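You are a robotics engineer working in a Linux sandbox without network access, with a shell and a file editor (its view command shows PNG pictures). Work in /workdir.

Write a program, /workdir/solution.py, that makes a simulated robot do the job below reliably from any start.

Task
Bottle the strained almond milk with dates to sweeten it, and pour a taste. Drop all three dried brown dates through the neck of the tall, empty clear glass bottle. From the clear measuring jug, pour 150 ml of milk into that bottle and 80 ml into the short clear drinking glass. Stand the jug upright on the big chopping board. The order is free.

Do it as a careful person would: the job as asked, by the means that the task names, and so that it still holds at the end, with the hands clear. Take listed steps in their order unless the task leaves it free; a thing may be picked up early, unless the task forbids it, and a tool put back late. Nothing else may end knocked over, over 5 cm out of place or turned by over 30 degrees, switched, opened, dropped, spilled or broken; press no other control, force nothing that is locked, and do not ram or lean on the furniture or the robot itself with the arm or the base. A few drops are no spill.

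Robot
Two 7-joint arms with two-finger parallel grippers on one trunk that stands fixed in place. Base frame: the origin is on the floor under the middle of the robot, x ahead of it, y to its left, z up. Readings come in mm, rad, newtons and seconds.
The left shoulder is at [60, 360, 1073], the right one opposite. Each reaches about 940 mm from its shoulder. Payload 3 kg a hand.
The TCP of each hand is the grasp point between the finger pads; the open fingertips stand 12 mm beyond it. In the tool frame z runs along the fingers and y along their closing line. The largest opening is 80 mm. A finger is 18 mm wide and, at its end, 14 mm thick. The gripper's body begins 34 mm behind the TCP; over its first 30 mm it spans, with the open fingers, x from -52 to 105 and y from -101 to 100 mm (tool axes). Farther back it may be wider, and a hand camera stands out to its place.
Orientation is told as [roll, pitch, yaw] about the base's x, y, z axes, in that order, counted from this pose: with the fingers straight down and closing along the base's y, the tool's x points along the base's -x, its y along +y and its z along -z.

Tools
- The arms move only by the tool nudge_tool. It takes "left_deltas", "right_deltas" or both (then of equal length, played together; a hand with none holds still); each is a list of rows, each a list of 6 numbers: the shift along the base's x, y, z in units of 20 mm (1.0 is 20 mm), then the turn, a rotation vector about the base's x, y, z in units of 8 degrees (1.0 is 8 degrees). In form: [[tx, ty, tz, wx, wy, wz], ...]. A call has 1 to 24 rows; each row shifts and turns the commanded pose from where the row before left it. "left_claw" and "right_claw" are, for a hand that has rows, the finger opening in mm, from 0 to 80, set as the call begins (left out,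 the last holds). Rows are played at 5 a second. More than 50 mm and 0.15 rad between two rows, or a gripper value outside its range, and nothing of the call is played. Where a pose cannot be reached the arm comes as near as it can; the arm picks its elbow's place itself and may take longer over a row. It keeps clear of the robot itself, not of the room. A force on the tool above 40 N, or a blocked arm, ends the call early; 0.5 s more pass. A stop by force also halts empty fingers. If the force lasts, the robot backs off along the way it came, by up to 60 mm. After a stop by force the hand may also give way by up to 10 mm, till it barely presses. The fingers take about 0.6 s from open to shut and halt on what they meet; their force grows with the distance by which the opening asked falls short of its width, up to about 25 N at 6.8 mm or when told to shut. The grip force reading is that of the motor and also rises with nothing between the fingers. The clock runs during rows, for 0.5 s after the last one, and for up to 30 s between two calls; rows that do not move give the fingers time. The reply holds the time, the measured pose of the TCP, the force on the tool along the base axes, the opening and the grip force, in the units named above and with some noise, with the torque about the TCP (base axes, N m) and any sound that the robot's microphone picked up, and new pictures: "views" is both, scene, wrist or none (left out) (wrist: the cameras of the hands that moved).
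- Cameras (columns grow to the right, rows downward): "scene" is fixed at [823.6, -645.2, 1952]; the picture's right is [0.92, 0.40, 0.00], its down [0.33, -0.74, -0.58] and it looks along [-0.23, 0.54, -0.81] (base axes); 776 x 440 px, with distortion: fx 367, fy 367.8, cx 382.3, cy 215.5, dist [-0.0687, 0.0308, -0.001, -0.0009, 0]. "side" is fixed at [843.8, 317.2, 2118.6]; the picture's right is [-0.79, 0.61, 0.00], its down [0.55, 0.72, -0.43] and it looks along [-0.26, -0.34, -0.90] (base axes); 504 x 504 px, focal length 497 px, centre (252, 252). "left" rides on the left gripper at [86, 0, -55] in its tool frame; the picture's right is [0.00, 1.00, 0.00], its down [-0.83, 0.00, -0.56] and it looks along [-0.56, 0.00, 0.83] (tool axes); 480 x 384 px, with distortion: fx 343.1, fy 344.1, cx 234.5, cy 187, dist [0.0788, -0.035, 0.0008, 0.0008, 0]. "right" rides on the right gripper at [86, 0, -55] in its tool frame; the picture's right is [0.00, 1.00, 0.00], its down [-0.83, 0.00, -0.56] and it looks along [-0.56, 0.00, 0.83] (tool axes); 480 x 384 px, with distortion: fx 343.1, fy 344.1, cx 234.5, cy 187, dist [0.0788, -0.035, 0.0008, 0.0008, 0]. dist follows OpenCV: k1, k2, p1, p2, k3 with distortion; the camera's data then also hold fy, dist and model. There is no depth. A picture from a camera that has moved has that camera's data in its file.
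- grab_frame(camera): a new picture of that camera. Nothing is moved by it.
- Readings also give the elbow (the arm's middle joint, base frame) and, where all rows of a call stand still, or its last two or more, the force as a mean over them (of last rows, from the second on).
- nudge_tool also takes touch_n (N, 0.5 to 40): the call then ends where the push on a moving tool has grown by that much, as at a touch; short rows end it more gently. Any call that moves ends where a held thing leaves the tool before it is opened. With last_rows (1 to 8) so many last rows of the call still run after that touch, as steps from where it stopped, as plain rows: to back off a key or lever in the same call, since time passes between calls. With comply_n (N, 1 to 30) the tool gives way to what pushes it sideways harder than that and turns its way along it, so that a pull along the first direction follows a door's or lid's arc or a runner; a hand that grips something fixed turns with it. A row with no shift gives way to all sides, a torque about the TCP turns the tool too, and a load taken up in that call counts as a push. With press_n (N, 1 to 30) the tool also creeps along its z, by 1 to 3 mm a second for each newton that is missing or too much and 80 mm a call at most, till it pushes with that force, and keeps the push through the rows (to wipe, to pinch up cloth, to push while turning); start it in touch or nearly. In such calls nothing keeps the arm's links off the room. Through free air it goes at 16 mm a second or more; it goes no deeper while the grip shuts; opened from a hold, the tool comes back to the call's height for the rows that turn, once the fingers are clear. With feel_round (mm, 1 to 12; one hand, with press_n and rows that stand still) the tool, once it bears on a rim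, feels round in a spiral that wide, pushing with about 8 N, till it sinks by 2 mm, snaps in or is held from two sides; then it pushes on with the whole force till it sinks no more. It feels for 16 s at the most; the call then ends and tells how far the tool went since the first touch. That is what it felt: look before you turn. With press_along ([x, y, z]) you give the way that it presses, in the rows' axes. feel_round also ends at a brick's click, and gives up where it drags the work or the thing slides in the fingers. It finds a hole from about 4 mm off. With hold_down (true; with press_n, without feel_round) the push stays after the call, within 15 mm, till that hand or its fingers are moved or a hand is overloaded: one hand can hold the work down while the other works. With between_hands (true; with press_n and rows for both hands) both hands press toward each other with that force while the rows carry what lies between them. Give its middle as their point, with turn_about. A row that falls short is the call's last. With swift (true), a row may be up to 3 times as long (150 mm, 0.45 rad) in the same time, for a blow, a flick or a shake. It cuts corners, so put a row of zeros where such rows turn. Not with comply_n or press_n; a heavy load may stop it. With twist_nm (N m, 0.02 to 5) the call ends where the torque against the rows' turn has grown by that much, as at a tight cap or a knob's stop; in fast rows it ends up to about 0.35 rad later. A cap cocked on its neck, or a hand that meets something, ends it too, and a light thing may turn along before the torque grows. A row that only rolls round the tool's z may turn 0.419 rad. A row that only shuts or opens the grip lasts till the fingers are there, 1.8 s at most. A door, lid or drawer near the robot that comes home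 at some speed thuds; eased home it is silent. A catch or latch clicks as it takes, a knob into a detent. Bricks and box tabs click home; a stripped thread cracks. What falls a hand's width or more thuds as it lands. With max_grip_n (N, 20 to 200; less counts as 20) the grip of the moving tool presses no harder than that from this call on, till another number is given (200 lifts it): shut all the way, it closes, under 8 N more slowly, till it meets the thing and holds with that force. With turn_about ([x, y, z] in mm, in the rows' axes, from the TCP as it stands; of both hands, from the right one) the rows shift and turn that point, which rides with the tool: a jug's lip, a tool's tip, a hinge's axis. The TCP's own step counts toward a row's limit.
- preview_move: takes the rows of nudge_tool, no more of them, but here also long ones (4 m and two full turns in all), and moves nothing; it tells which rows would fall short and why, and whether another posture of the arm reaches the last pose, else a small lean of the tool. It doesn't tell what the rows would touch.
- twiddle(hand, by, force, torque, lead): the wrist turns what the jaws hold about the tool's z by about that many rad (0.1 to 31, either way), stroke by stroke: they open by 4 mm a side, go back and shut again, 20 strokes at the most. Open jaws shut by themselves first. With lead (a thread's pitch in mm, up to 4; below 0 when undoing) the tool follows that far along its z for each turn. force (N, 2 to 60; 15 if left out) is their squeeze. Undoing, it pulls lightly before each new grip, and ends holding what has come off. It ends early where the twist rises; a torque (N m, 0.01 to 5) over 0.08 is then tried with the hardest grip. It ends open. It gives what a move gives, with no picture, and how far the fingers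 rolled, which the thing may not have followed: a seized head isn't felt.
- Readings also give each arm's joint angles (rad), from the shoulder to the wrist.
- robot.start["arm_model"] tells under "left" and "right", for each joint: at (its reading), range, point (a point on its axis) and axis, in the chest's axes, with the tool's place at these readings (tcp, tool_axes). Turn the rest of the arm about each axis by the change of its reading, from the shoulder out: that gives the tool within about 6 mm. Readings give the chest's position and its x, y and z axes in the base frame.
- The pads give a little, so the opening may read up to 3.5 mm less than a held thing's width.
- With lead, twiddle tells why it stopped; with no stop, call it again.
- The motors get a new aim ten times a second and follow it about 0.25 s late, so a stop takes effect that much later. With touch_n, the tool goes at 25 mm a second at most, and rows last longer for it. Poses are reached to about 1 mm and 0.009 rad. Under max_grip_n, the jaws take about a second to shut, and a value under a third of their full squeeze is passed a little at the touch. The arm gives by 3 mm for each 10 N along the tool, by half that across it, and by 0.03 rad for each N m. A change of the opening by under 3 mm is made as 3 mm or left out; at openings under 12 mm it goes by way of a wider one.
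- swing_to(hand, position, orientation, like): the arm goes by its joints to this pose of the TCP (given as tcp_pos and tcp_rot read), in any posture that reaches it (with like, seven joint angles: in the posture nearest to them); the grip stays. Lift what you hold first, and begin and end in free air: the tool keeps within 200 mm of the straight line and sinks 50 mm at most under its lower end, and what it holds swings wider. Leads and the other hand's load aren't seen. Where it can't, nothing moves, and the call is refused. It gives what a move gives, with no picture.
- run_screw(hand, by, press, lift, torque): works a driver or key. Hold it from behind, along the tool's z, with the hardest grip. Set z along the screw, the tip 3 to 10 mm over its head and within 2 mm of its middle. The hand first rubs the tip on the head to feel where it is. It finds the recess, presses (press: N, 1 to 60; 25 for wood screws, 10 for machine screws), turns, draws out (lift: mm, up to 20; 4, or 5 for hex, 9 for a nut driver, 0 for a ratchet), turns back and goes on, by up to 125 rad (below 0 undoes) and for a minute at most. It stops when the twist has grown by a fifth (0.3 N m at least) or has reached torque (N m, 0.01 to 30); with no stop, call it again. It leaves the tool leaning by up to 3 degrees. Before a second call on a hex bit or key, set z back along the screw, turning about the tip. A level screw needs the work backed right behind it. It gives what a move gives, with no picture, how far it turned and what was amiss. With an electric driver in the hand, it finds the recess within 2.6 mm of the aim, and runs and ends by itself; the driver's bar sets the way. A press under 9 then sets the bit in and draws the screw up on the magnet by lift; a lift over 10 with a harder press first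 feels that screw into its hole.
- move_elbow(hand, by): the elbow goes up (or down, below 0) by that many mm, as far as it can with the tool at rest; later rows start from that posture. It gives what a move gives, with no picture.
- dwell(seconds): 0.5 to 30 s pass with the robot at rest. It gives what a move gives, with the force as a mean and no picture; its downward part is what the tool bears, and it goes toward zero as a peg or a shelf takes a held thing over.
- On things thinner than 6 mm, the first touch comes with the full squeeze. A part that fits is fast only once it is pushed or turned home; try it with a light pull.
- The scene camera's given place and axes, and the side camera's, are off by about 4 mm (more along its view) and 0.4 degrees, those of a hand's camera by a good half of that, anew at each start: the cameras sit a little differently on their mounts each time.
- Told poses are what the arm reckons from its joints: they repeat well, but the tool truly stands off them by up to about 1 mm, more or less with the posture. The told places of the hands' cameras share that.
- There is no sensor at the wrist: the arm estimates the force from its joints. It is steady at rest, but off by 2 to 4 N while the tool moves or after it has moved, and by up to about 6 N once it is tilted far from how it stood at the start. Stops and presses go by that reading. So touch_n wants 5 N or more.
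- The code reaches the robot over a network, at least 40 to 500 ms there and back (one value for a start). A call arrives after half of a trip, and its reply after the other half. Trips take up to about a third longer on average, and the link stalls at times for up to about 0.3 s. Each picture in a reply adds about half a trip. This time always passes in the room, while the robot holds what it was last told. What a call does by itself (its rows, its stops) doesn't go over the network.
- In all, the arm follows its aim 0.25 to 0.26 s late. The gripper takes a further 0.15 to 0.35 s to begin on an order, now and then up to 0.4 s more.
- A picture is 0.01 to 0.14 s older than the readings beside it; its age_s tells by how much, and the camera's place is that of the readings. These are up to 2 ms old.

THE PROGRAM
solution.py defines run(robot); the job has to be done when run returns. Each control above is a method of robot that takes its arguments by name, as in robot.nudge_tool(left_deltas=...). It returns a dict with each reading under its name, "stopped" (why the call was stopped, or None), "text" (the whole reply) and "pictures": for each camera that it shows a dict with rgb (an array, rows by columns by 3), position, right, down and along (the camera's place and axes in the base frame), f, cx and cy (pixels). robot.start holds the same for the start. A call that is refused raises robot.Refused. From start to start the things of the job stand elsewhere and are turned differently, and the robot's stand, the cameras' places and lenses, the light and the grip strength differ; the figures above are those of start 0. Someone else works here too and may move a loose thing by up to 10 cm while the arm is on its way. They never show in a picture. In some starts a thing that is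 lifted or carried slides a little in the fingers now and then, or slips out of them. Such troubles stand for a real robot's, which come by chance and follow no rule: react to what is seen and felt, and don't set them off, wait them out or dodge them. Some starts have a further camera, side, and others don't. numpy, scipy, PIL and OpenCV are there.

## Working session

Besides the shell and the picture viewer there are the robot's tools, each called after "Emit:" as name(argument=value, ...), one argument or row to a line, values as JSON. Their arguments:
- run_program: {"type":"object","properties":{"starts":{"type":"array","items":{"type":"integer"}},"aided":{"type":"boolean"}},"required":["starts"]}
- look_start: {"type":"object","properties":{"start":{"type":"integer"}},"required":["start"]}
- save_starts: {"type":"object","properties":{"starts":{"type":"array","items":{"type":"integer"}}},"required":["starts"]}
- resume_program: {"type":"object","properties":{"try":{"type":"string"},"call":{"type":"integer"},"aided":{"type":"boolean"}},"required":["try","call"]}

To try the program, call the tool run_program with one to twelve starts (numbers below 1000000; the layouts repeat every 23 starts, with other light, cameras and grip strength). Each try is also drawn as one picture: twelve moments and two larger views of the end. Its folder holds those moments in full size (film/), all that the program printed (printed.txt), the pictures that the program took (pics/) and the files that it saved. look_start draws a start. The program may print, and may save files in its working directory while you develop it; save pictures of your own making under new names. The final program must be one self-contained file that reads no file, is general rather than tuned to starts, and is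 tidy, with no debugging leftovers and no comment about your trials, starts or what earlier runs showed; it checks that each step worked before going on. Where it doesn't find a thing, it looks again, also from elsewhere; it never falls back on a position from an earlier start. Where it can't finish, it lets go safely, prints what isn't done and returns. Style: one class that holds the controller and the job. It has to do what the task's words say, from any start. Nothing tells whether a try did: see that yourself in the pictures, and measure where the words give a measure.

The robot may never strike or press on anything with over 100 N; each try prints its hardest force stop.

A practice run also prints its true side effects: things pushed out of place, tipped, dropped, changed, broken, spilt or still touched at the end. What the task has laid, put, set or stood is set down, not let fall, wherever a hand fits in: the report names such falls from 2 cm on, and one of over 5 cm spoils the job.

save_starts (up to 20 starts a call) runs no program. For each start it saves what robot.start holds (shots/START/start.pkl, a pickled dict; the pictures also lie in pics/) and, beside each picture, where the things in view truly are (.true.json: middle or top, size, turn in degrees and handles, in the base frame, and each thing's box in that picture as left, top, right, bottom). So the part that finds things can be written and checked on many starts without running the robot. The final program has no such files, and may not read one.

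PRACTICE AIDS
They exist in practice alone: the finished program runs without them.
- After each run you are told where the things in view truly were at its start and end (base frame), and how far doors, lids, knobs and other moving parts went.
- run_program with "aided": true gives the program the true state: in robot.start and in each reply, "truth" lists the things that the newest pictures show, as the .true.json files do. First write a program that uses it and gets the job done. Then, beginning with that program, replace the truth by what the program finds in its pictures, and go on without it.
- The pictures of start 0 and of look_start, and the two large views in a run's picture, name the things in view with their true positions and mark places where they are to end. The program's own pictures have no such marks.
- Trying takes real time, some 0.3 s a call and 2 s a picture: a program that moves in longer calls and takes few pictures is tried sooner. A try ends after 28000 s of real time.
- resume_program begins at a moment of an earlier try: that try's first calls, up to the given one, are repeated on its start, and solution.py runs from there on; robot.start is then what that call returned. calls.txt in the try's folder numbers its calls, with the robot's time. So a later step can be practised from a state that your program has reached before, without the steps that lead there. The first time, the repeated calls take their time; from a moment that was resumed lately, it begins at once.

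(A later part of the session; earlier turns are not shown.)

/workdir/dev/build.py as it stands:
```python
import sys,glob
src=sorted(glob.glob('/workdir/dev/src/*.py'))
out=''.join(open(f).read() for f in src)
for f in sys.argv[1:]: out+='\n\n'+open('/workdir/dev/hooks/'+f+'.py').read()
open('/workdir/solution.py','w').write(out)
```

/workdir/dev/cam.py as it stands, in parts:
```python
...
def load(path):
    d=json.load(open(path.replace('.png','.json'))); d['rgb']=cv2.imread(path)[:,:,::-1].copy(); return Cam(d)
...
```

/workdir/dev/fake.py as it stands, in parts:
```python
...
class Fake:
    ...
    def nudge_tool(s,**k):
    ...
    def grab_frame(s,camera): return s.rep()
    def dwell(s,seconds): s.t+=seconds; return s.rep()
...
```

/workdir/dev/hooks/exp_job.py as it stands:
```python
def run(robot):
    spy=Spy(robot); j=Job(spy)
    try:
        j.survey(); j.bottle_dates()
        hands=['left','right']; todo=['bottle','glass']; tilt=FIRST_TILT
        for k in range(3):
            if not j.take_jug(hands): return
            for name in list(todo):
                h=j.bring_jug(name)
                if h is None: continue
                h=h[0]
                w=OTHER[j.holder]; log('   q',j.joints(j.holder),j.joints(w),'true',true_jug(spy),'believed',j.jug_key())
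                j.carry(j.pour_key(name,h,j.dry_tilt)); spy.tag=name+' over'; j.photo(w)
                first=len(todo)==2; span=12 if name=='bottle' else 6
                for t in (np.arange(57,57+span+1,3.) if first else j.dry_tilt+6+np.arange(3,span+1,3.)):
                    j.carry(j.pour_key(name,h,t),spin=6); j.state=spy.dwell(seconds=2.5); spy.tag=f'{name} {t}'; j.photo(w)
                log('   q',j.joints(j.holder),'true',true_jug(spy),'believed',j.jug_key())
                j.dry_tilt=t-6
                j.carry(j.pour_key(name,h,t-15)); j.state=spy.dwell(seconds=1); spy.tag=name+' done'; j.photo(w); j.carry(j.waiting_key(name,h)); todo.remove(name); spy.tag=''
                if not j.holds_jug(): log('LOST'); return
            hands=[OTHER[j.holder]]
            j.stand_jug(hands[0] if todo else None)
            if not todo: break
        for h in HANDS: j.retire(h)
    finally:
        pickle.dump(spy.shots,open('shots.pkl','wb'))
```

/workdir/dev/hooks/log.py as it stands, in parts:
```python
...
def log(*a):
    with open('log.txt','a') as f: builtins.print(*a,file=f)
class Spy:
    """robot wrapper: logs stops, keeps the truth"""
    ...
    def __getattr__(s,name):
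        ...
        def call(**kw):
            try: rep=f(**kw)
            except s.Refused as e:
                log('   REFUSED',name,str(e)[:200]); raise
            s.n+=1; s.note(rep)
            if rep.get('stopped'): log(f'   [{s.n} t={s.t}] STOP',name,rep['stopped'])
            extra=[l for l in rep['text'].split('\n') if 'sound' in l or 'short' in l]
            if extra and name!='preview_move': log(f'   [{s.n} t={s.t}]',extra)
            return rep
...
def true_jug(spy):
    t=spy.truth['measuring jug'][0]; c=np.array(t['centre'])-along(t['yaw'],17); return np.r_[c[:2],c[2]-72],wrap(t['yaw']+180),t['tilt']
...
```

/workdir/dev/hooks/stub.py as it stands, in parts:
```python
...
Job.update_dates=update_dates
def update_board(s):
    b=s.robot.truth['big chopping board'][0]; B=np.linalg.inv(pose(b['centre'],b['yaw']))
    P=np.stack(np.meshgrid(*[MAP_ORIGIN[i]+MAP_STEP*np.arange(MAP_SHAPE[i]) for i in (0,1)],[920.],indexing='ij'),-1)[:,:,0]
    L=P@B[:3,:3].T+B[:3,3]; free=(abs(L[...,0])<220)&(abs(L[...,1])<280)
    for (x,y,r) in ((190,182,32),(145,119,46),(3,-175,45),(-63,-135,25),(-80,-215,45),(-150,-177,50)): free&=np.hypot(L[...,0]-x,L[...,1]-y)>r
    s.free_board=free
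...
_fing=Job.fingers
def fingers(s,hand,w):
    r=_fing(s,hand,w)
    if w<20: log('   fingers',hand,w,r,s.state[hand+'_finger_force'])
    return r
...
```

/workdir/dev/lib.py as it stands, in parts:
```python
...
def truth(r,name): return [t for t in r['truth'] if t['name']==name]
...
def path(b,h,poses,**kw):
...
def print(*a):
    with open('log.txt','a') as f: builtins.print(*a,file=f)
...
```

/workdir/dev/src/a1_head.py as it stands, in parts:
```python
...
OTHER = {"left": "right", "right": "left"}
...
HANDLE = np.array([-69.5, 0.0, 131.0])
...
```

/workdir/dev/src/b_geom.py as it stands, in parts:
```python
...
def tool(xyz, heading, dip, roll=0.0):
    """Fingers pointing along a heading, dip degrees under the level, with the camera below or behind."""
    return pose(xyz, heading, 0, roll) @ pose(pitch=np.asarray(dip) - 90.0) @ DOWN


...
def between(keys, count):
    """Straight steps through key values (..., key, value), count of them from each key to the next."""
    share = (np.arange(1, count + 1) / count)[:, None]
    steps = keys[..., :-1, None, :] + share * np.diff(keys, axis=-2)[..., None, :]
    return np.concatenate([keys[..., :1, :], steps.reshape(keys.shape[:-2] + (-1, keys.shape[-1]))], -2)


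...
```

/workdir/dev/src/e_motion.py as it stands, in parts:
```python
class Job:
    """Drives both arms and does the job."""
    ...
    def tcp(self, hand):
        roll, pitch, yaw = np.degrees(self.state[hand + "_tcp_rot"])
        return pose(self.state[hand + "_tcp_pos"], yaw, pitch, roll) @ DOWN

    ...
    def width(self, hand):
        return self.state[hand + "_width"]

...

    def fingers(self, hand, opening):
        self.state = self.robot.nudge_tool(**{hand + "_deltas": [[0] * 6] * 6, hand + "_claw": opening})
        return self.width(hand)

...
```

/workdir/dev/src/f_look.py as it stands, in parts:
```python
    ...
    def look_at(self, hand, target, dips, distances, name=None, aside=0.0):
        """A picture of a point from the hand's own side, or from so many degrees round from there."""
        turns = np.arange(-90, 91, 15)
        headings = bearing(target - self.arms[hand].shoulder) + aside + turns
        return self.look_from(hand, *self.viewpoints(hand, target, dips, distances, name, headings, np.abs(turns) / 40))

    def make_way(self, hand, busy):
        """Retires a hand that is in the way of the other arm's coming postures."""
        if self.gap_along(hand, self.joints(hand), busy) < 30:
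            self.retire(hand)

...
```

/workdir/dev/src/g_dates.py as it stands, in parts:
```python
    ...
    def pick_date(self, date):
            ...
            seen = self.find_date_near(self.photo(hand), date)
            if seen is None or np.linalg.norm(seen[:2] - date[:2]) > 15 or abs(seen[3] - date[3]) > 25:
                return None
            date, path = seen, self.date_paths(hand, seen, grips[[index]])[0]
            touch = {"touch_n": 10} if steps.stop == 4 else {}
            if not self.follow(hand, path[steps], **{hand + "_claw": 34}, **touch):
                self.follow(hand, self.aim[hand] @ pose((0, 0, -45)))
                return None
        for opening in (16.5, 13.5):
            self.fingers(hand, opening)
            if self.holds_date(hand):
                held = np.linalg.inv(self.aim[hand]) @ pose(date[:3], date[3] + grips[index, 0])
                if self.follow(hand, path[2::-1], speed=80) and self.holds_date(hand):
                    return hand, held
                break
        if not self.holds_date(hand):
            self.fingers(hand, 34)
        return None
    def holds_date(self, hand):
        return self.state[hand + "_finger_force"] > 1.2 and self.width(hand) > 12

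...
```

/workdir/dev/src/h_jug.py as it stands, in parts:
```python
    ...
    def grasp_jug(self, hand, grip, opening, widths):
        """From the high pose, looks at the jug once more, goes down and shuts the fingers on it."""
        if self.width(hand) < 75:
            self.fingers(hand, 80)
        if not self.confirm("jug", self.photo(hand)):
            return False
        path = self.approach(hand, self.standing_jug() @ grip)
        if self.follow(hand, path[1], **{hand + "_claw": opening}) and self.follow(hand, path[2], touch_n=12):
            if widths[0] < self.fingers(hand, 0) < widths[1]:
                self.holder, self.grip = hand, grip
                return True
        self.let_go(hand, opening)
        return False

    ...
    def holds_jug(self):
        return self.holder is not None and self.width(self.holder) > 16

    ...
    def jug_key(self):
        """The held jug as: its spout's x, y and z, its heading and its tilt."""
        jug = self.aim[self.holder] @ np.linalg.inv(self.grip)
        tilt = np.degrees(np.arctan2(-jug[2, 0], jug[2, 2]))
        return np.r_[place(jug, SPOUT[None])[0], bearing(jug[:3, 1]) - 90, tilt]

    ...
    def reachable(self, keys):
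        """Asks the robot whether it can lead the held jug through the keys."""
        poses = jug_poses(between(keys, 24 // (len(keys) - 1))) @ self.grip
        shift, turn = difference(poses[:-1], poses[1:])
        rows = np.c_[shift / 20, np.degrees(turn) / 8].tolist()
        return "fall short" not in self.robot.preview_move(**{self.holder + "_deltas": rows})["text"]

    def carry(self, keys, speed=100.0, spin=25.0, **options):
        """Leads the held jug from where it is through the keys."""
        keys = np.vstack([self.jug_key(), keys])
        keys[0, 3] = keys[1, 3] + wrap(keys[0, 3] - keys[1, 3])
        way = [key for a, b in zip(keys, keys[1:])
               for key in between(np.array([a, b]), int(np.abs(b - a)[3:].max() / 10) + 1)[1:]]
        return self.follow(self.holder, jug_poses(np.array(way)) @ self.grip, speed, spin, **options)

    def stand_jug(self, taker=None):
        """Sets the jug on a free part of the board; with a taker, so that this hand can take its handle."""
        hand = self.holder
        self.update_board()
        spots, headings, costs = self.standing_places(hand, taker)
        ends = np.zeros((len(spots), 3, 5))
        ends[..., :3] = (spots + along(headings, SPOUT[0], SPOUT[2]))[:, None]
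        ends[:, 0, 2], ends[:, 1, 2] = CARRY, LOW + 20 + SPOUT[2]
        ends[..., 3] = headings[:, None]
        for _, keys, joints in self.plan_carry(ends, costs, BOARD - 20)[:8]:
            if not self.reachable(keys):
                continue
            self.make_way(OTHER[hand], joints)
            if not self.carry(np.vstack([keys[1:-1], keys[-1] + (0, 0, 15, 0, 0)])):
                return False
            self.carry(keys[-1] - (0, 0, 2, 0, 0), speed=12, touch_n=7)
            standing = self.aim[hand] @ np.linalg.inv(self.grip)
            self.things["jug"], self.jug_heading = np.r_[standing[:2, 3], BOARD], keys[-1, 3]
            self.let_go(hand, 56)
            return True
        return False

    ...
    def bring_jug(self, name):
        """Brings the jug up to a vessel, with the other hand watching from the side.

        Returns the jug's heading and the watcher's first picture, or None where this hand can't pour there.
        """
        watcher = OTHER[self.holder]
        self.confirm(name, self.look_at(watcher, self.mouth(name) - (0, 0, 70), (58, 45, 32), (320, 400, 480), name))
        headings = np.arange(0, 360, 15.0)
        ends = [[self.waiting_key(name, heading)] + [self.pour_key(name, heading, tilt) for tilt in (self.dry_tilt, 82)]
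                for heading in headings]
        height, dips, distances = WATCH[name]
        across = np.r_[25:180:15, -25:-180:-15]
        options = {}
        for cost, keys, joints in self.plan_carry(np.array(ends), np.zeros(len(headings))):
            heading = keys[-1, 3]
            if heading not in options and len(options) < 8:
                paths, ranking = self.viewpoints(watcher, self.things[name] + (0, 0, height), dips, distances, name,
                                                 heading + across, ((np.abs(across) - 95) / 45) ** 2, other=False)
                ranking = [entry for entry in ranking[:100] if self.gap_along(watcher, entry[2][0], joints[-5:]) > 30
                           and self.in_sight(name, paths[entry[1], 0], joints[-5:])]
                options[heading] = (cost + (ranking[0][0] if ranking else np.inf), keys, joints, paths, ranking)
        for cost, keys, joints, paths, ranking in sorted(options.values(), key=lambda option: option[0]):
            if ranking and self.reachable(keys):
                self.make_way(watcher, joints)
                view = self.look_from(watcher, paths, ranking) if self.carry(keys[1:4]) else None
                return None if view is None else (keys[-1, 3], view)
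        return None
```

View /workdir/runs/015_start32/film.png

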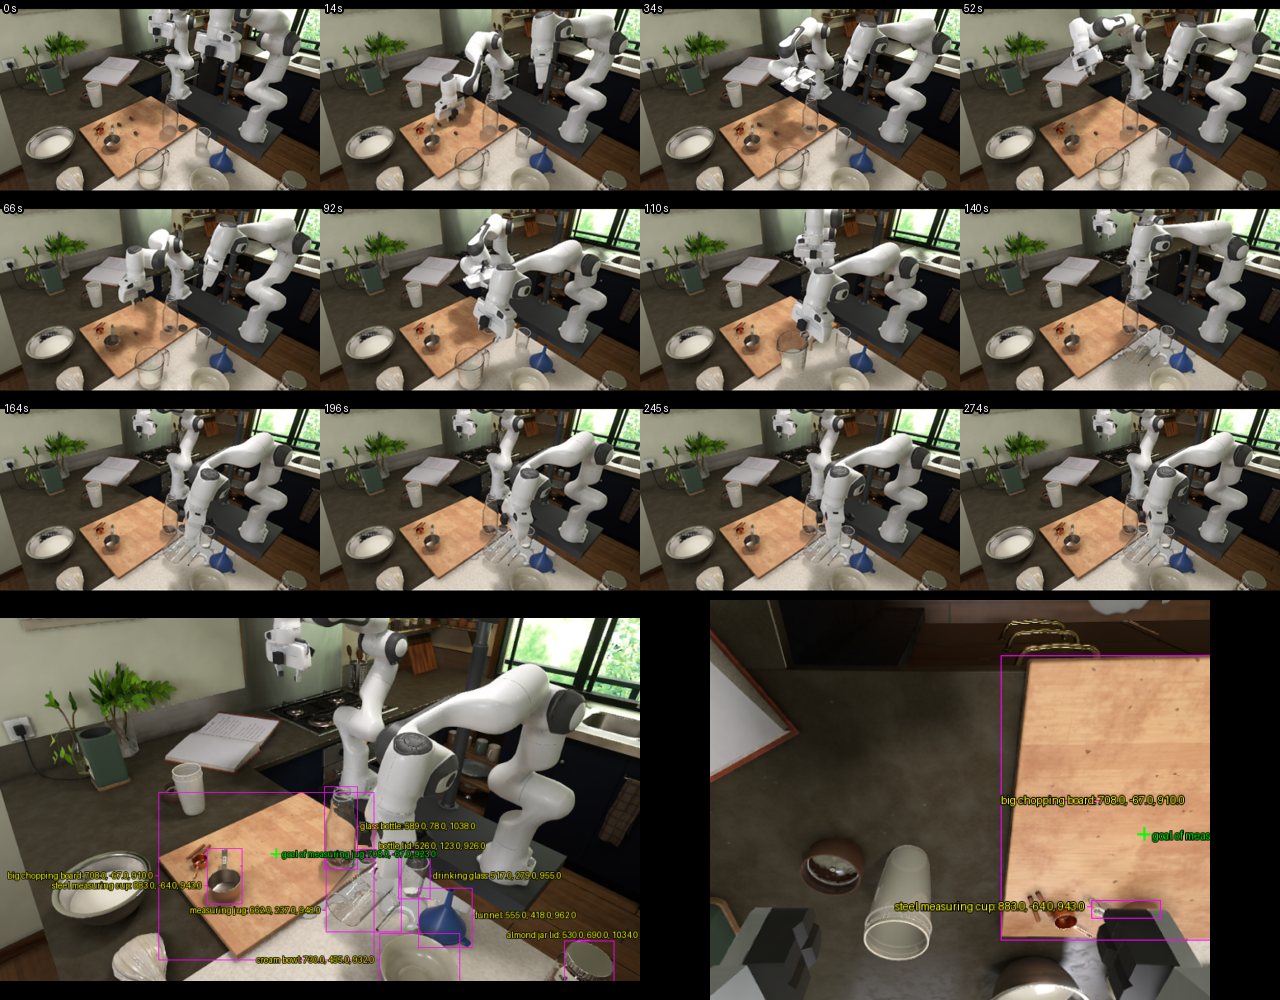

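```bash
cd /workdir; for d in runs/015_start* runs/014* runs/013*; do echo "== $d: $(grep -E 'fingers (right|left) (16.5|13.5)|left the tool' $d/log.txt | sed -E 's/ +fingers (right|left) //; s/.*\[([0-9]+) t=([0-9.]+)\] STOP nudge_tool stopped in row ([0-9]+).*/EV(call \1 row \3)/' | head -14 | tr '\n' '|')  max $(grep -E 'fingers (right|left) 0 ' $d/log.txt | head -1 | awk '{print $NF}')"; done
```

```text
== runs/015_start25: EV(call 15 row 6)|16.5 16.0 0.1|13.5 13.9 3.2|EV(call 34 row 3)|16.5 12.9 23.5|16.5 16.7 0.0|EV(call 44 row 4)|13.5 10.9 30.7|16.5 16.7 0.0|13.5 13.6 0.2|16.5 16.7 0.0|13.5 13.6 0.0|16.5 16.7 0.1|13.5 13.6 0.0|  max 42.7
== runs/015_start27: 16.5 18.3 4.0|16.5 17.2 2.8|16.5 18.3 4.7|  max 22.4
== runs/015_start28: 16.5 18.0 6.6|16.5 16.8 3.8|16.5 18.2 6.1|  max 45.5
== runs/015_start29: 16.5 18.3 6.2|16.5 17.1 3.1|16.5 18.1 6.5|  max 36.8
== runs/015_start30: 16.5 18.1 6.6|EV(call 33 row 4)|16.5 13.3 20.8|16.5 16.6 0.1|13.5 14.8 3.4|16.5 18.5 5.3|  max 34.0
== runs/015_start32: 16.5 18.2 7.4|16.5 17.3 2.9|16.5 17.9 6.8|EV(call 86 row 8)|  max 26.2
== runs/015_start35: 16.5 18.0 6.2|EV(call 33 row 2)|16.5 13.9 20.7|16.5 17.7 8.5|  max 30.7
== runs/015_start37: 16.5 17.3 7.8|16.5 17.0 4.0|16.5 18.0 8.2|  max 42.8
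== runs/015_start38: 16.5 18.6 5.3|16.5 17.4 2.2|16.5 18.3 4.3|  max 21.0
== runs/015_start40: 16.5 17.9 7.4|EV(call 33 row 2)|16.5 13.7 22.2|16.5 18.3 5.9|EV(call 81 row 4)|  max 35.8
== runs/015_start42: 16.5 18.0 5.8|EV(call 34 row 3)|16.5 13.2 19.6|16.5 16.6 0.2|EV(call 44 row 5)|13.5 11.0 25.1|16.5 16.8 0.0|13.5 14.0 0.0|16.5 16.8 0.1|13.5 14.0 0.1|16.5 16.8 0.0|13.5 14.0 0.1|16.5 16.8 0.1|13.5 14.0 0.2|  max 34.5
== runs/015_start43: 16.5 17.7 8.0|EV(call 33 row 3)|16.5 13.8 20.6|16.5 16.8 0.1|13.5 14.7 7.5|16.5 17.7 9.5|  max 34.2
== runs/014_start22: 16.5 17.5 9.6|16.5 17.1 3.3|16.5 17.8 7.6|  max 43.4
== runs/013_start0: EV(call 51 row 5)|  max 
== runs/013_start15:   max 
== runs/013_start2:   max 
```

```bash
cd /workdir; cat > dev/hooks/exp_slip.py <<'E'
def run(robot):
    spy=Spy(robot); j=Job(spy); h='left'
    spy.grab_frame(camera='scene')
    def rel():
        p,hd,t=true_jug(spy); T=j.tcp(h); c=np.array(spy.truth['measuring jug'][0]['centre'])
        log(spy.t,'tcp',T[:3,3],'centre in tool',T[:3,:3].T@(c-T[:3,3]),'tilt',t,'hd',hd,'w',j.width(h),j.state[h+'_finger_force'])
    j.state=spy.dwell(seconds=0.5); rel()
    T0=j.tcp(h); j.holder=h; j.grip=tool(HANDLE,0,75); log(j.jug_key())
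    k=j.jug_key(); up=k+[-20,0,50,0,0]; end=up+[-250,60,0,-40,35]
    for key in between(np.array([k,up]),3)[1:].tolist()+between(np.array([up,end]),12)[1:].tolist():
        ok=j.carry(np.array([key]),speed=60); rel()
        if not ok: break
E
python3 dev/build.py log exp_slip
```

```text
(no output)
```

Emit:
resume_program(
  try="015_start32",
  call=85,
  aided=true,
)

```text
start 32: the program ran to its end; ended at 123 s after 7 calls; force stops 0; side effects: spilled 27 ml or g; measuring jug was dropped, not set down; something was spilt; picture: runs/016_start32/film.png
truly, at the start (base frame, mm): dried date middle [700.0, -149.0, 928.0], turned 90.0 degrees; glass bottle middle [589.0, 78.0, 1038.0], turned 90.0 degrees; dried date middle [792.0, -148.0, 927.0], turned 91.0 degrees; dried date middle [759.0, -21.0, 928.0], turned 90.0 degrees; measuring jug middle [860.0, 249.0, 972.0], turned 176.0 degrees; drinking glass middle [543.0, 274.0, 955.0], turned -148.0 degrees; big chopping board middle [708.0, -67.0, 910.0], turned 90.0 degrees
truly, at the end (base frame, mm): dried date middle [602.0, 95.0, 938.0], turned 73.0 degrees; glass bottle middle [589.0, 78.0, 1038.0], turned 90.0 degrees; dried date middle [591.0, 64.0, 938.0], turned -59.0 degrees; dried date middle [616.0, 68.0, 938.0], turned 54.0 degrees; measuring jug middle [654.0, 351.0, 978.0], turned 133.0 degrees; drinking glass middle [543.0, 274.0, 955.0], turned -148.0 degrees; big chopping board middle [708.0, -67.0, 910.0], turned 90.0 degrees; cream bowl middle [730.0, 457.0, 932.0], turned 89.0 degrees; funnel middle [555.0, 418.0, 962.0], turned 90.0 degrees; bottle lid middle [526.0, 123.0, 926.0], turned 90.0 degrees; date dish middle [925.0, 505.0, 914.0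], turned 90.0 degrees; steel measuring cup middle [883.0, -64.0, 943.0], turned -121.0 degrees
truly, parts that move: hanging ring turns from -80 (shut) to 80 (open) degrees: -0 at the start, -0 to -0 on the way, -0 at the end; third peninsula chest drawer slides from 0 (shut) to 475 (open) mm: 0 at the start, 0 to 0 on the way, 0 at the end
```

```bash
cd /workdir; cat runs/016_start32/log.txt | cut -c1-200
```

```text
117.3 tcp [ 792.5  255.1 1123.6] centre in tool [-36.46   0.79  71.37] tilt 0 hd -4.0 w 21.8 25.8
[ 931.57  244.79 1134.25   -4.04    0.1 ]
118.3 tcp [ 785.6  254.6 1140.1] centre in tool [-36.46   1.28  70.85] tilt 0 hd -4.0 w 21.8 26.3
119.3 tcp [ 779.6  255.2 1157.1] centre in tool [-36.5    0.68  70.86] tilt 0 hd -4.0 w 21.8 26.3
120.3 tcp [ 773.2  254.5 1173.4] centre in tool [-35.87   0.31  71.01] tilt 0 hd -4.0 w 21.8 26.3
121.7 tcp [ 752.1  268.2 1181.1] centre in tool [-36.04   0.93  71.23] tilt 3 hd -7.0 w 21.8 25.4
   [7 t=122.8] STOP nudge_tool stopped in row 3 (left hand): the held thing left the tool; the commanded pose is now the measured one
122.8 tcp [ 733.4  280.6 1188.5] centre in tool [118.1   52.19 192.74] tilt 38 hd -40.0 w 0.0 18.5
```

```bash
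cd /workdir
cat dev/view.py dev/cam.py; cat > dev/data.py <<'E'
"""labelled pictures of a run: list of dicts (meta + picture)"""
import pickle,glob,json,os,numpy as np,cv2
def pic(png):
    d=json.load(open(png[:-4]+'.json')); d['rgb']=cv2.imread(png)[...,::-1].copy(); d['file']=png; return d
def shots(run):
    S=pickle.load(open(f'/workdir/runs/{run}/shots.pkl','rb'))
    F=[f for f in sorted(glob.glob(f'/workdir/runs/{run}/pics/*.png')) if not os.path.basename(f).startswith('000_') and ('left' in f or 'right' in f)]
    assert len(F)==len(S),(len(F),len(S))
    for s,f in zip(S,F): s['file']=f; s['run']=run; assert s['hand'] in os.path.basename(f)
    return S
E
cd dev; python3 - <<'E'
from data import *
for r in ['014_start22','015_start28','015_start38','015_start40','015_start29']:
    S=shots(r); print(r,[(os.path.basename(s['file'])[:-4],s['note']) for s in S if s['note']])
print(json.load(open(S[0]['file'][:-4]+'.json')))
E
```

```text
import sys,glob,cv2,numpy as np
# view.py out cols scale files...
out,cols,sc=sys.argv[1],int(sys.argv[2]),float(sys.argv[3]); fs=sys.argv[4:]
ims=[]
for f in fs:
    im=cv2.imread(f); im=cv2.resize(im,None,fx=sc,fy=sc,interpolation=cv2.INTER_CUBIC if sc>1 else cv2.INTER_AREA)
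    cv2.putText(im,'/'.join(f.split('/')[-3:]).replace('/pics','').replace('.png',''),(4,14),0,0.45,(0,255,0),1); ims.append(im)
h=max(i.shape[0] for i in ims); w=max(i.shape[1] for i in ims)
ims=[cv2.copyMakeBorder(i,0,h-i.shape[0],0,w-i.shape[1],0) for i in ims]
while len(ims)%cols: ims.append(np.zeros_like(ims[0]))
cv2.imwrite(out,np.vstack([np.hstack(ims[i:i+cols]) for i in range(0,len(ims),cols)]))
import numpy as np, cv2, json, pickle
class Cam:
    def __init__(s,d):
        s.p=np.array(d['position'],float); s.R=np.array([d['right'],d['down'],d['along']],float)
        s.f=np.array([d['f'],d.get('fy',d['f'])]); s.c=np.array([d['cx'],d['cy']]); s.d=np.array(d.get('dist',[0]*5),float); s.rgb=d.get('rgb')
    def proj(s,P):
        Q=(np.asarray(P,float)-s.p)@s.R.T; x=Q[...,0]/Q[...,2]; y=Q[...,1]/Q[...,2]; k1,k2,p1,p2,k3=s.d
        r=x*x+y*y; g=1+r*(k1+r*(k2+r*k3))
        return np.stack([x*g+2*p1*x*y+p2*(r+2*x*x),y*g+p1*(r+2*y*y)+2*p2*x*y],-1)*s.f+s.c
    def ray(s,uv):
        uv=np.asarray(uv,float); K=np.array([[s.f[0],0,s.c[0]],[0,s.f[1],s.c[1]],[0,0,1]])
        n=cv2.undistortPoints(uv.reshape(-1,1,2),K,s.d).reshape(uv.shape)
        return np.concatenate([n,np.ones(n.shape[:-1]+(1,))],-1)@s.R
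    def plane(s,uv,z):
        d=s.ray(uv); return s.p+d*((z-s.p[2])/d[...,2:3])
    def warp(s,o,ex,ey,nx,ny,img=None):
        P=np.asarray(o,float)+np.arange(nx)[None,:,None]*np.asarray(ex,float)+np.arange(ny)[:,None,None]*np.asarray(ey,float)
        uv=s.proj(P).astype(np.float32)
        return cv2.remap(s.rgb if img is None else img,uv[...,0],uv[...,1],cv2.INTER_CUBIC)
def load(path):
    d=json.load(open(path.replace('.png','.json'))); d['rgb']=cv2.imread(path)[:,:,::-1].copy(); return Cam(d)
def grid(im,sc,x0,y0,sx=1,sy=1,step=10):
    im=im.copy(); h,w=im.shape[:2]; ov=im.copy()
    for i in range(0,int(w/sc)+1):
        v=x0+sx*i
        if v%step==0:
            cv2.line(ov,(int(i*sc),0),(int(i*sc),h),(0,120,255),1)
            if v%(2*step)==0: cv2.putText(im,str(int(v)),(int(i*sc)+1,10),0,0.35,(0,0,255),1);cv2.putText(ov,str(int(v)),(int(i*sc)+1,10),0,0.35,(0,0,255),1)
    for i in range(0,int(h/sc)+1):
        v=y0+sy*i
        if v%step==0:
            cv2.line(ov,(0,int(i*sc)),(w,int(i*sc)),(0,120,255),1)
            if v%(2*step)==0: cv2.putText(im,str(int(v)),(1,int(i*sc)-1),0,0.35,(0,0,255),1);cv2.putText(ov,str(int(v)),(1,int(i*sc)-1),0,0.35,(0,0,255),1)
    return cv2.addWeighted(im,0.75,ov,0.25,0)
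014_start22 [('120_right', 'bottle ready'), ('123_right', 'bottle over'), ('126_right', 'bottle 56.0'), ('130_right', 'bottle 59.0'), ('133_right', 'bottle 62.0'), ('137_right', 'bottle 65.0'), ('141_right', 'bottle 68.0'), ('144_right', 'bottle done')]
015_start28 [('106_right', 'glass over'), ('110_right', 'glass 57.0'), ('114_right', 'glass 60.0'), ('117_right', 'glass 63.0'), ('121_right', 'glass done')]
015_start38 [('142_right', 'glass over'), ('145_right', 'glass 57.0'), ('149_right', 'glass 60.0'), ('152_right', 'glass 63.0'), ('156_right', 'glass done')]
015_start40 [('134_right', 'glass over'), ('138_right', 'glass 57.0'), ('141_right', 'glass 60.0'), ('144_right', 'glass 63.0'), ('148_right', 'glass done')]
015_start29 [('110_right', 'glass over'), ('114_right', 'glass 57.0'), ('118_right', 'glass 60.0'), ('122_right', 'glass 63.0'), ('125_right', 'glass done')]
{'position': [513.0, 240.9, 1303.8], 'right': [0.2515, 0.9679, -0.0029], 'down': [0.766, -0.1973, 0.6119], 'along': [0.5917, -0.156, -0.7909], 'f': 343.1, 'cx': 234.5, 'cy': 187.0, 'fy': 344.1, 'dist': [0.0788, -0.035, 0.0008, 0.0008, 0], 'model': 'radial', 'age_s': 0.028}
```

```bash
cd /workdir; python3 dev/view.py dev/v.png 3 1 runs/014_start22/pics/{123,133,144}_right.png runs/015_start28/pics/121_right.png runs/015_start38/pics/156_right.png runs/015_start40/pics/148_right.png
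```

```text
(no output)
```

View /workdir/dev/v.png

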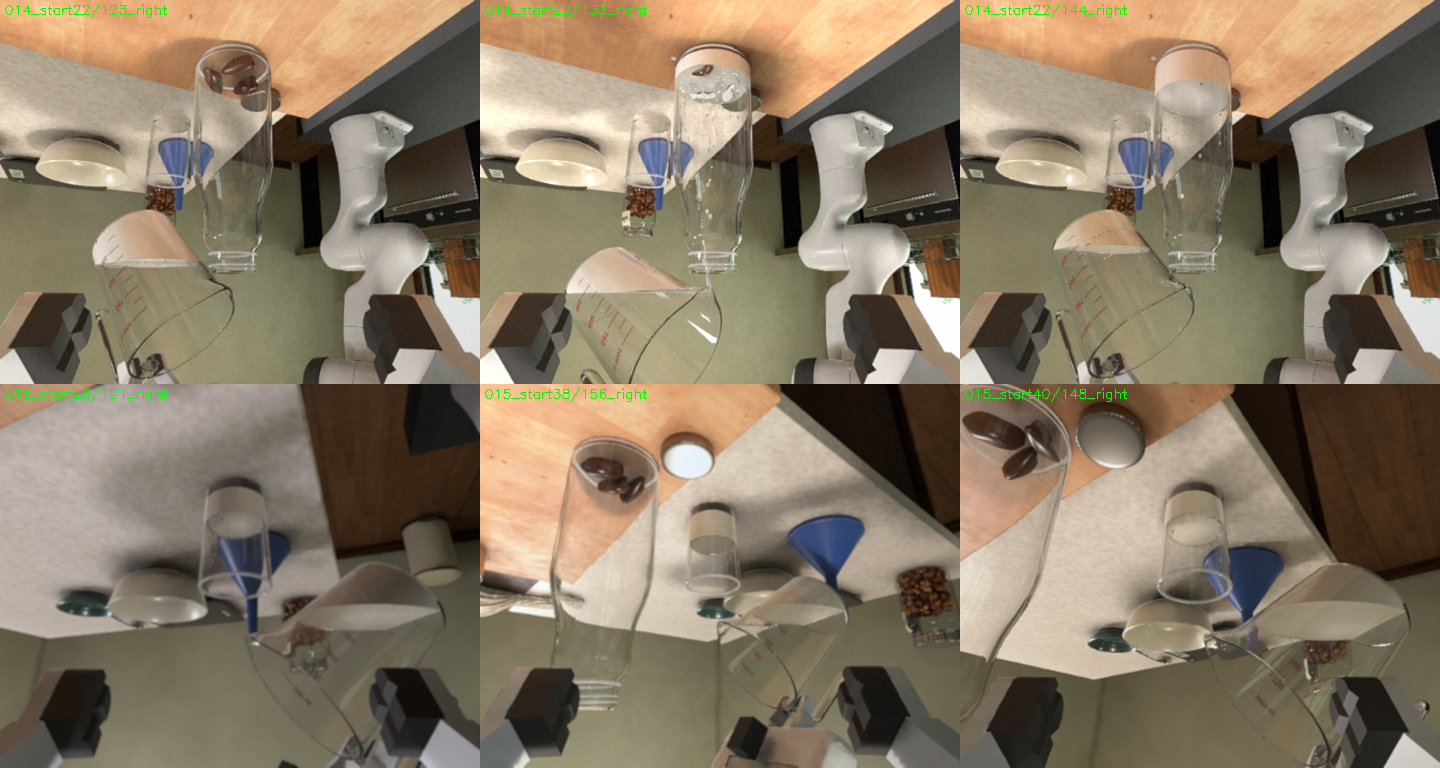

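```bash
cd /workdir; python3 - <<'E'
import re
p='dev/src/h_jug.py'; s=open(p).read()
s=s.replace("""            if not self.reachable(keys):
                continue
            self.make_way(OTHER[hand], joints)
""","""            self.make_way(OTHER[hand], joints)
            if not self.reachable(keys):
                continue
""")
s=s.replace("""            if ranking and self.reachable(keys):
                self.make_way(watcher, joints)
                view""","""            self.make_way(watcher, joints)
            if ranking and self.reachable(keys):
                view""")
s=s.replace("self.fingers(hand, 0) <","self.fingers(hand, 0, max_grip_n=200) <")
open(p,'w').write(s)
p='dev/src/e_motion.py'; s=open(p).read()
s=s.replace("""    def fingers(self, hand, opening):
        self.state = self.robot.nudge_tool(**{hand + "_deltas": [[0] * 6] * 6, hand + "_claw": opening})""","""    def fingers(self, hand, opening, **options):
        self.state = self.robot.nudge_tool(**{hand + "_deltas": [[0] * 6] * 6, hand + "_claw": opening}, **options)""")
open(p,'w').write(s)
p='dev/src/g_dates.py'; s=open(p).read()
s=s.replace("for opening in (16.5, 13.5):\n            self.fingers(hand, opening)","for opening in (15, 12):\n            self.fingers(hand, opening, max_grip_n=20)")
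s=s.replace("self.width(hand) > 12","self.width(hand) > 10")
open(p,'w').write(s)
p='dev/hooks/stub.py'; s=open(p).read()
s=s.replace("""def fingers(s,hand,w):
    r=_fing(s,hand,w)
    if w<20: log('   fingers',hand,w,r,s.state[hand+'_finger_force'])""","""def fingers(s,hand,w,**o):
    if int(s.robot.start['left_tcp_pos'][0]*10)%2: o={}
    r=_fing(s,hand,w,**o)
    if w<20: log('   fingers',hand,w,r,s.state[hand+'_finger_force'],o)""")
s=s.replace("def update_board(s):\n","def update_board(s):\n    s.look_at(OTHER[s.holder],np.array(s.robot.truth['big chopping board'][0]['centre']),(68,58,48),(480,540))\n")
open(p,'w').write(s)
p='dev/hooks/log.py'; s=open(p).read()
s=s.replace("if extra and name!='preview_move': log(f'   [{s.n} t={s.t}]',extra)","if extra: log(f'   [{s.n} t={s.t}]',str(extra)[:300])")
open(p,'w').write(s)
p='dev/hooks/exp_job.py'; s=open(p).read()
s=s.replace("np.arange(57,57+span+1,3.) if first","np.arange(57,57+span+1,3.)+(spy.t*10%7)/4 if first")
s=s.replace("            j.stand_jug(hands[0] if todo else None)\n","            if not j.stand_jug(hands[0] if todo else None): return\n")
s=s.replace("if h is None: continue","if not j.holds_jug(): log('LOST'); return\n                if h is None: continue")
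s=s.replace("j.state=spy.dwell(seconds=1); spy.tag=name+' done'","j.state=spy.dwell(seconds=2); spy.tag=name+' done'")
open(p,'w').write(s)
E
python3 dev/build.py log stub exp_job; cat dev/fake.py | head -60; python3 dev/fake.py 3 2>&1 | tail -3
```

```text
import sys,os,json,glob,pickle,time
import numpy as np
src=open('/workdir/solution.py').read(); exec(src)
class Fake:
    class Refused(Exception): pass
    def __init__(s,n,jitter=0):
        s.start=pickle.load(open(f'/workdir/shots/{n}/start.pkl','rb')); th={}
        for f in glob.glob(f'/workdir/shots/{n}/pics/*.true.json'):
            for t in json.load(open(f))['things']: th[(t['name'],tuple(t['centre']))]=t
        s.th=list(th.values()); s.t=0
        bx=[t for t in s.th if 'board' in t['name']][0]
        off={2:(0,-50),4:(0,-50),6:(50,0),8:(-50,-50),9:(0,50),10:(-50,-50),13:(-50,-50),15:(50,50),17:(0,-50),18:(0,-50),19:(-50,-50),20:(50,50),5:(0,50)}.get(n%23,(0,0))
        s.th.append(dict(name='funnel',centre=[555+off[0],368+off[1],962],yaw=90,tilt=0))
        if jitter:
            r=np.random.default_rng(jitter*100+n); R={'dried date':22,'glass bottle':48,'measuring jug':85,'drinking glass':40,'funnel':65}
            for t in s.th:
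                if t['name'] in R and t['name']!='funnel' and r.random()<0.4:
                    for k in range(50):
                        c=np.array(t['centre'])+along(r.uniform(0,360),r.uniform(40,100))
                        L=np.linalg.inv(pose(bx['centre'],bx['yaw']))@np.r_[c,1]; e=max(abs(L[0])-220,abs(L[1])-280)
                        ok=(e<-R[t['name']]) if t['name'] in('dried date','glass bottle') else e>R[t['name']]*.7 and c[0]>380
                        if ok and all(np.hypot(*(c-u['centre'])[:2])>R[t['name']]+R[u['name']] for u in s.th if u is not t and u['name'] in R):
                            t['centre']=list(c); t['yaw']+=r.uniform(-30,30); break
        s.arms={h:arm_of(s.start,h) for h in HANDS}; s.q={h:np.array(s.start[h+'_joint angles']) for h in HANDS}
        s.aim={h:forward(s.arms[h],s.q[h])[0] for h in HANDS}; s.w={h:80. for h in HANDS}; s.held={h:None for h in HANDS}; s.start['truth']=s.th; s.start.update(s.rep())
    def rep(s,**k):
        r=dict(stopped=None,text='',truth=s.th,time_s=round(s.t,1),pictures={c:{} for c in('left','right','scene')},**k)
        for h in HANDS:
            T=forward(s.arms[h],s.q[h])[0]; r[h+'_tcp_pos']=T[:3,3]; r[h+'_tcp_rot']=angles_of(T@DOWN); r[h+'_joint angles']=s.q[h]; r[h+'_width']=s.w[h]; r[h+'_finger_force']=5. if s.held[h] else 0.
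            if s.held[h]:
                t,G=s.held[h]; O=T@G; t['centre']=list(O[:3,3].round(1)); t['yaw']=float(bearing(O[:3,1])-90)
        return r
    def nudge_tool(s,**k):
        for h in HANDS:
            if h+'_deltas' not in k: continue
            if h+'_claw' in k:
                w=k[h+'_claw']; T=s.aim[h]
                if w>25 and s.held[h]:
                    t=s.held[h][0]; s.held[h]=None
                    if 'date' in t['name']: t['centre'][2]=938
                s.w[h]=w
                if w<20:
                    for t in s.th:
                        d=np.linalg.norm(T[:3,3]-t['centre'])
                        if 'date' in t['name'] and d<15: s.w[h]=17.5
                        elif 'jug' in t['name'] and d<105: s.w[h]=22 if (np.linalg.inv(pose(t['centre'],t['yaw']))@T)[0,3]>45 else 4.5
                        else: continue
                        s.held[h]=(t,np.linalg.inv(T)@pose(t['centre'],t['yaw']))
            s.t+=.6
            for row in k[h+'_deltas']:
                row=np.array(row,float); assert np.linalg.norm(row[:3])<=2.5 and np.linalg.norm(row[3:])*8<=8.59
                s.t+=.2
                if not row.any(): continue
                T=shifted(s.aim[h],row[:3]*20); T[:3,:3]=Rotation.from_rotvec(row[3:]*8,degrees=True).as_matrix()@T[:3,:3]; s.aim[h]=T
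                q,ok=inverse(s.arms[h],T[None],s.q[h][None],5); s.q[h]=q[0]
                if not ok[0]: s.aim[h]=forward(s.arms[h],q[0])[0]; break
        return s.rep()
    def swing_to(s,hand,position,orientation,like):
        r,p,y=np.degrees(orientation); T=pose(position,y,p,r)@DOWN; q,ok=inverse(s.arms[hand],T[None],np.array([like]),6); s.q[hand]=q[0]; s.aim[hand]=T; s.t+=2.5; return s.rep()
    def preview_move(s,**k): assert len(list(k.values())[0])<=24; return dict(text='every row is in reach',stopped=None)
3 cpu 5 sim 193 drops 3 noroute 0 notarr 0 take:True | bring bottle:-150 | bring glass:-45 | stand:True
```

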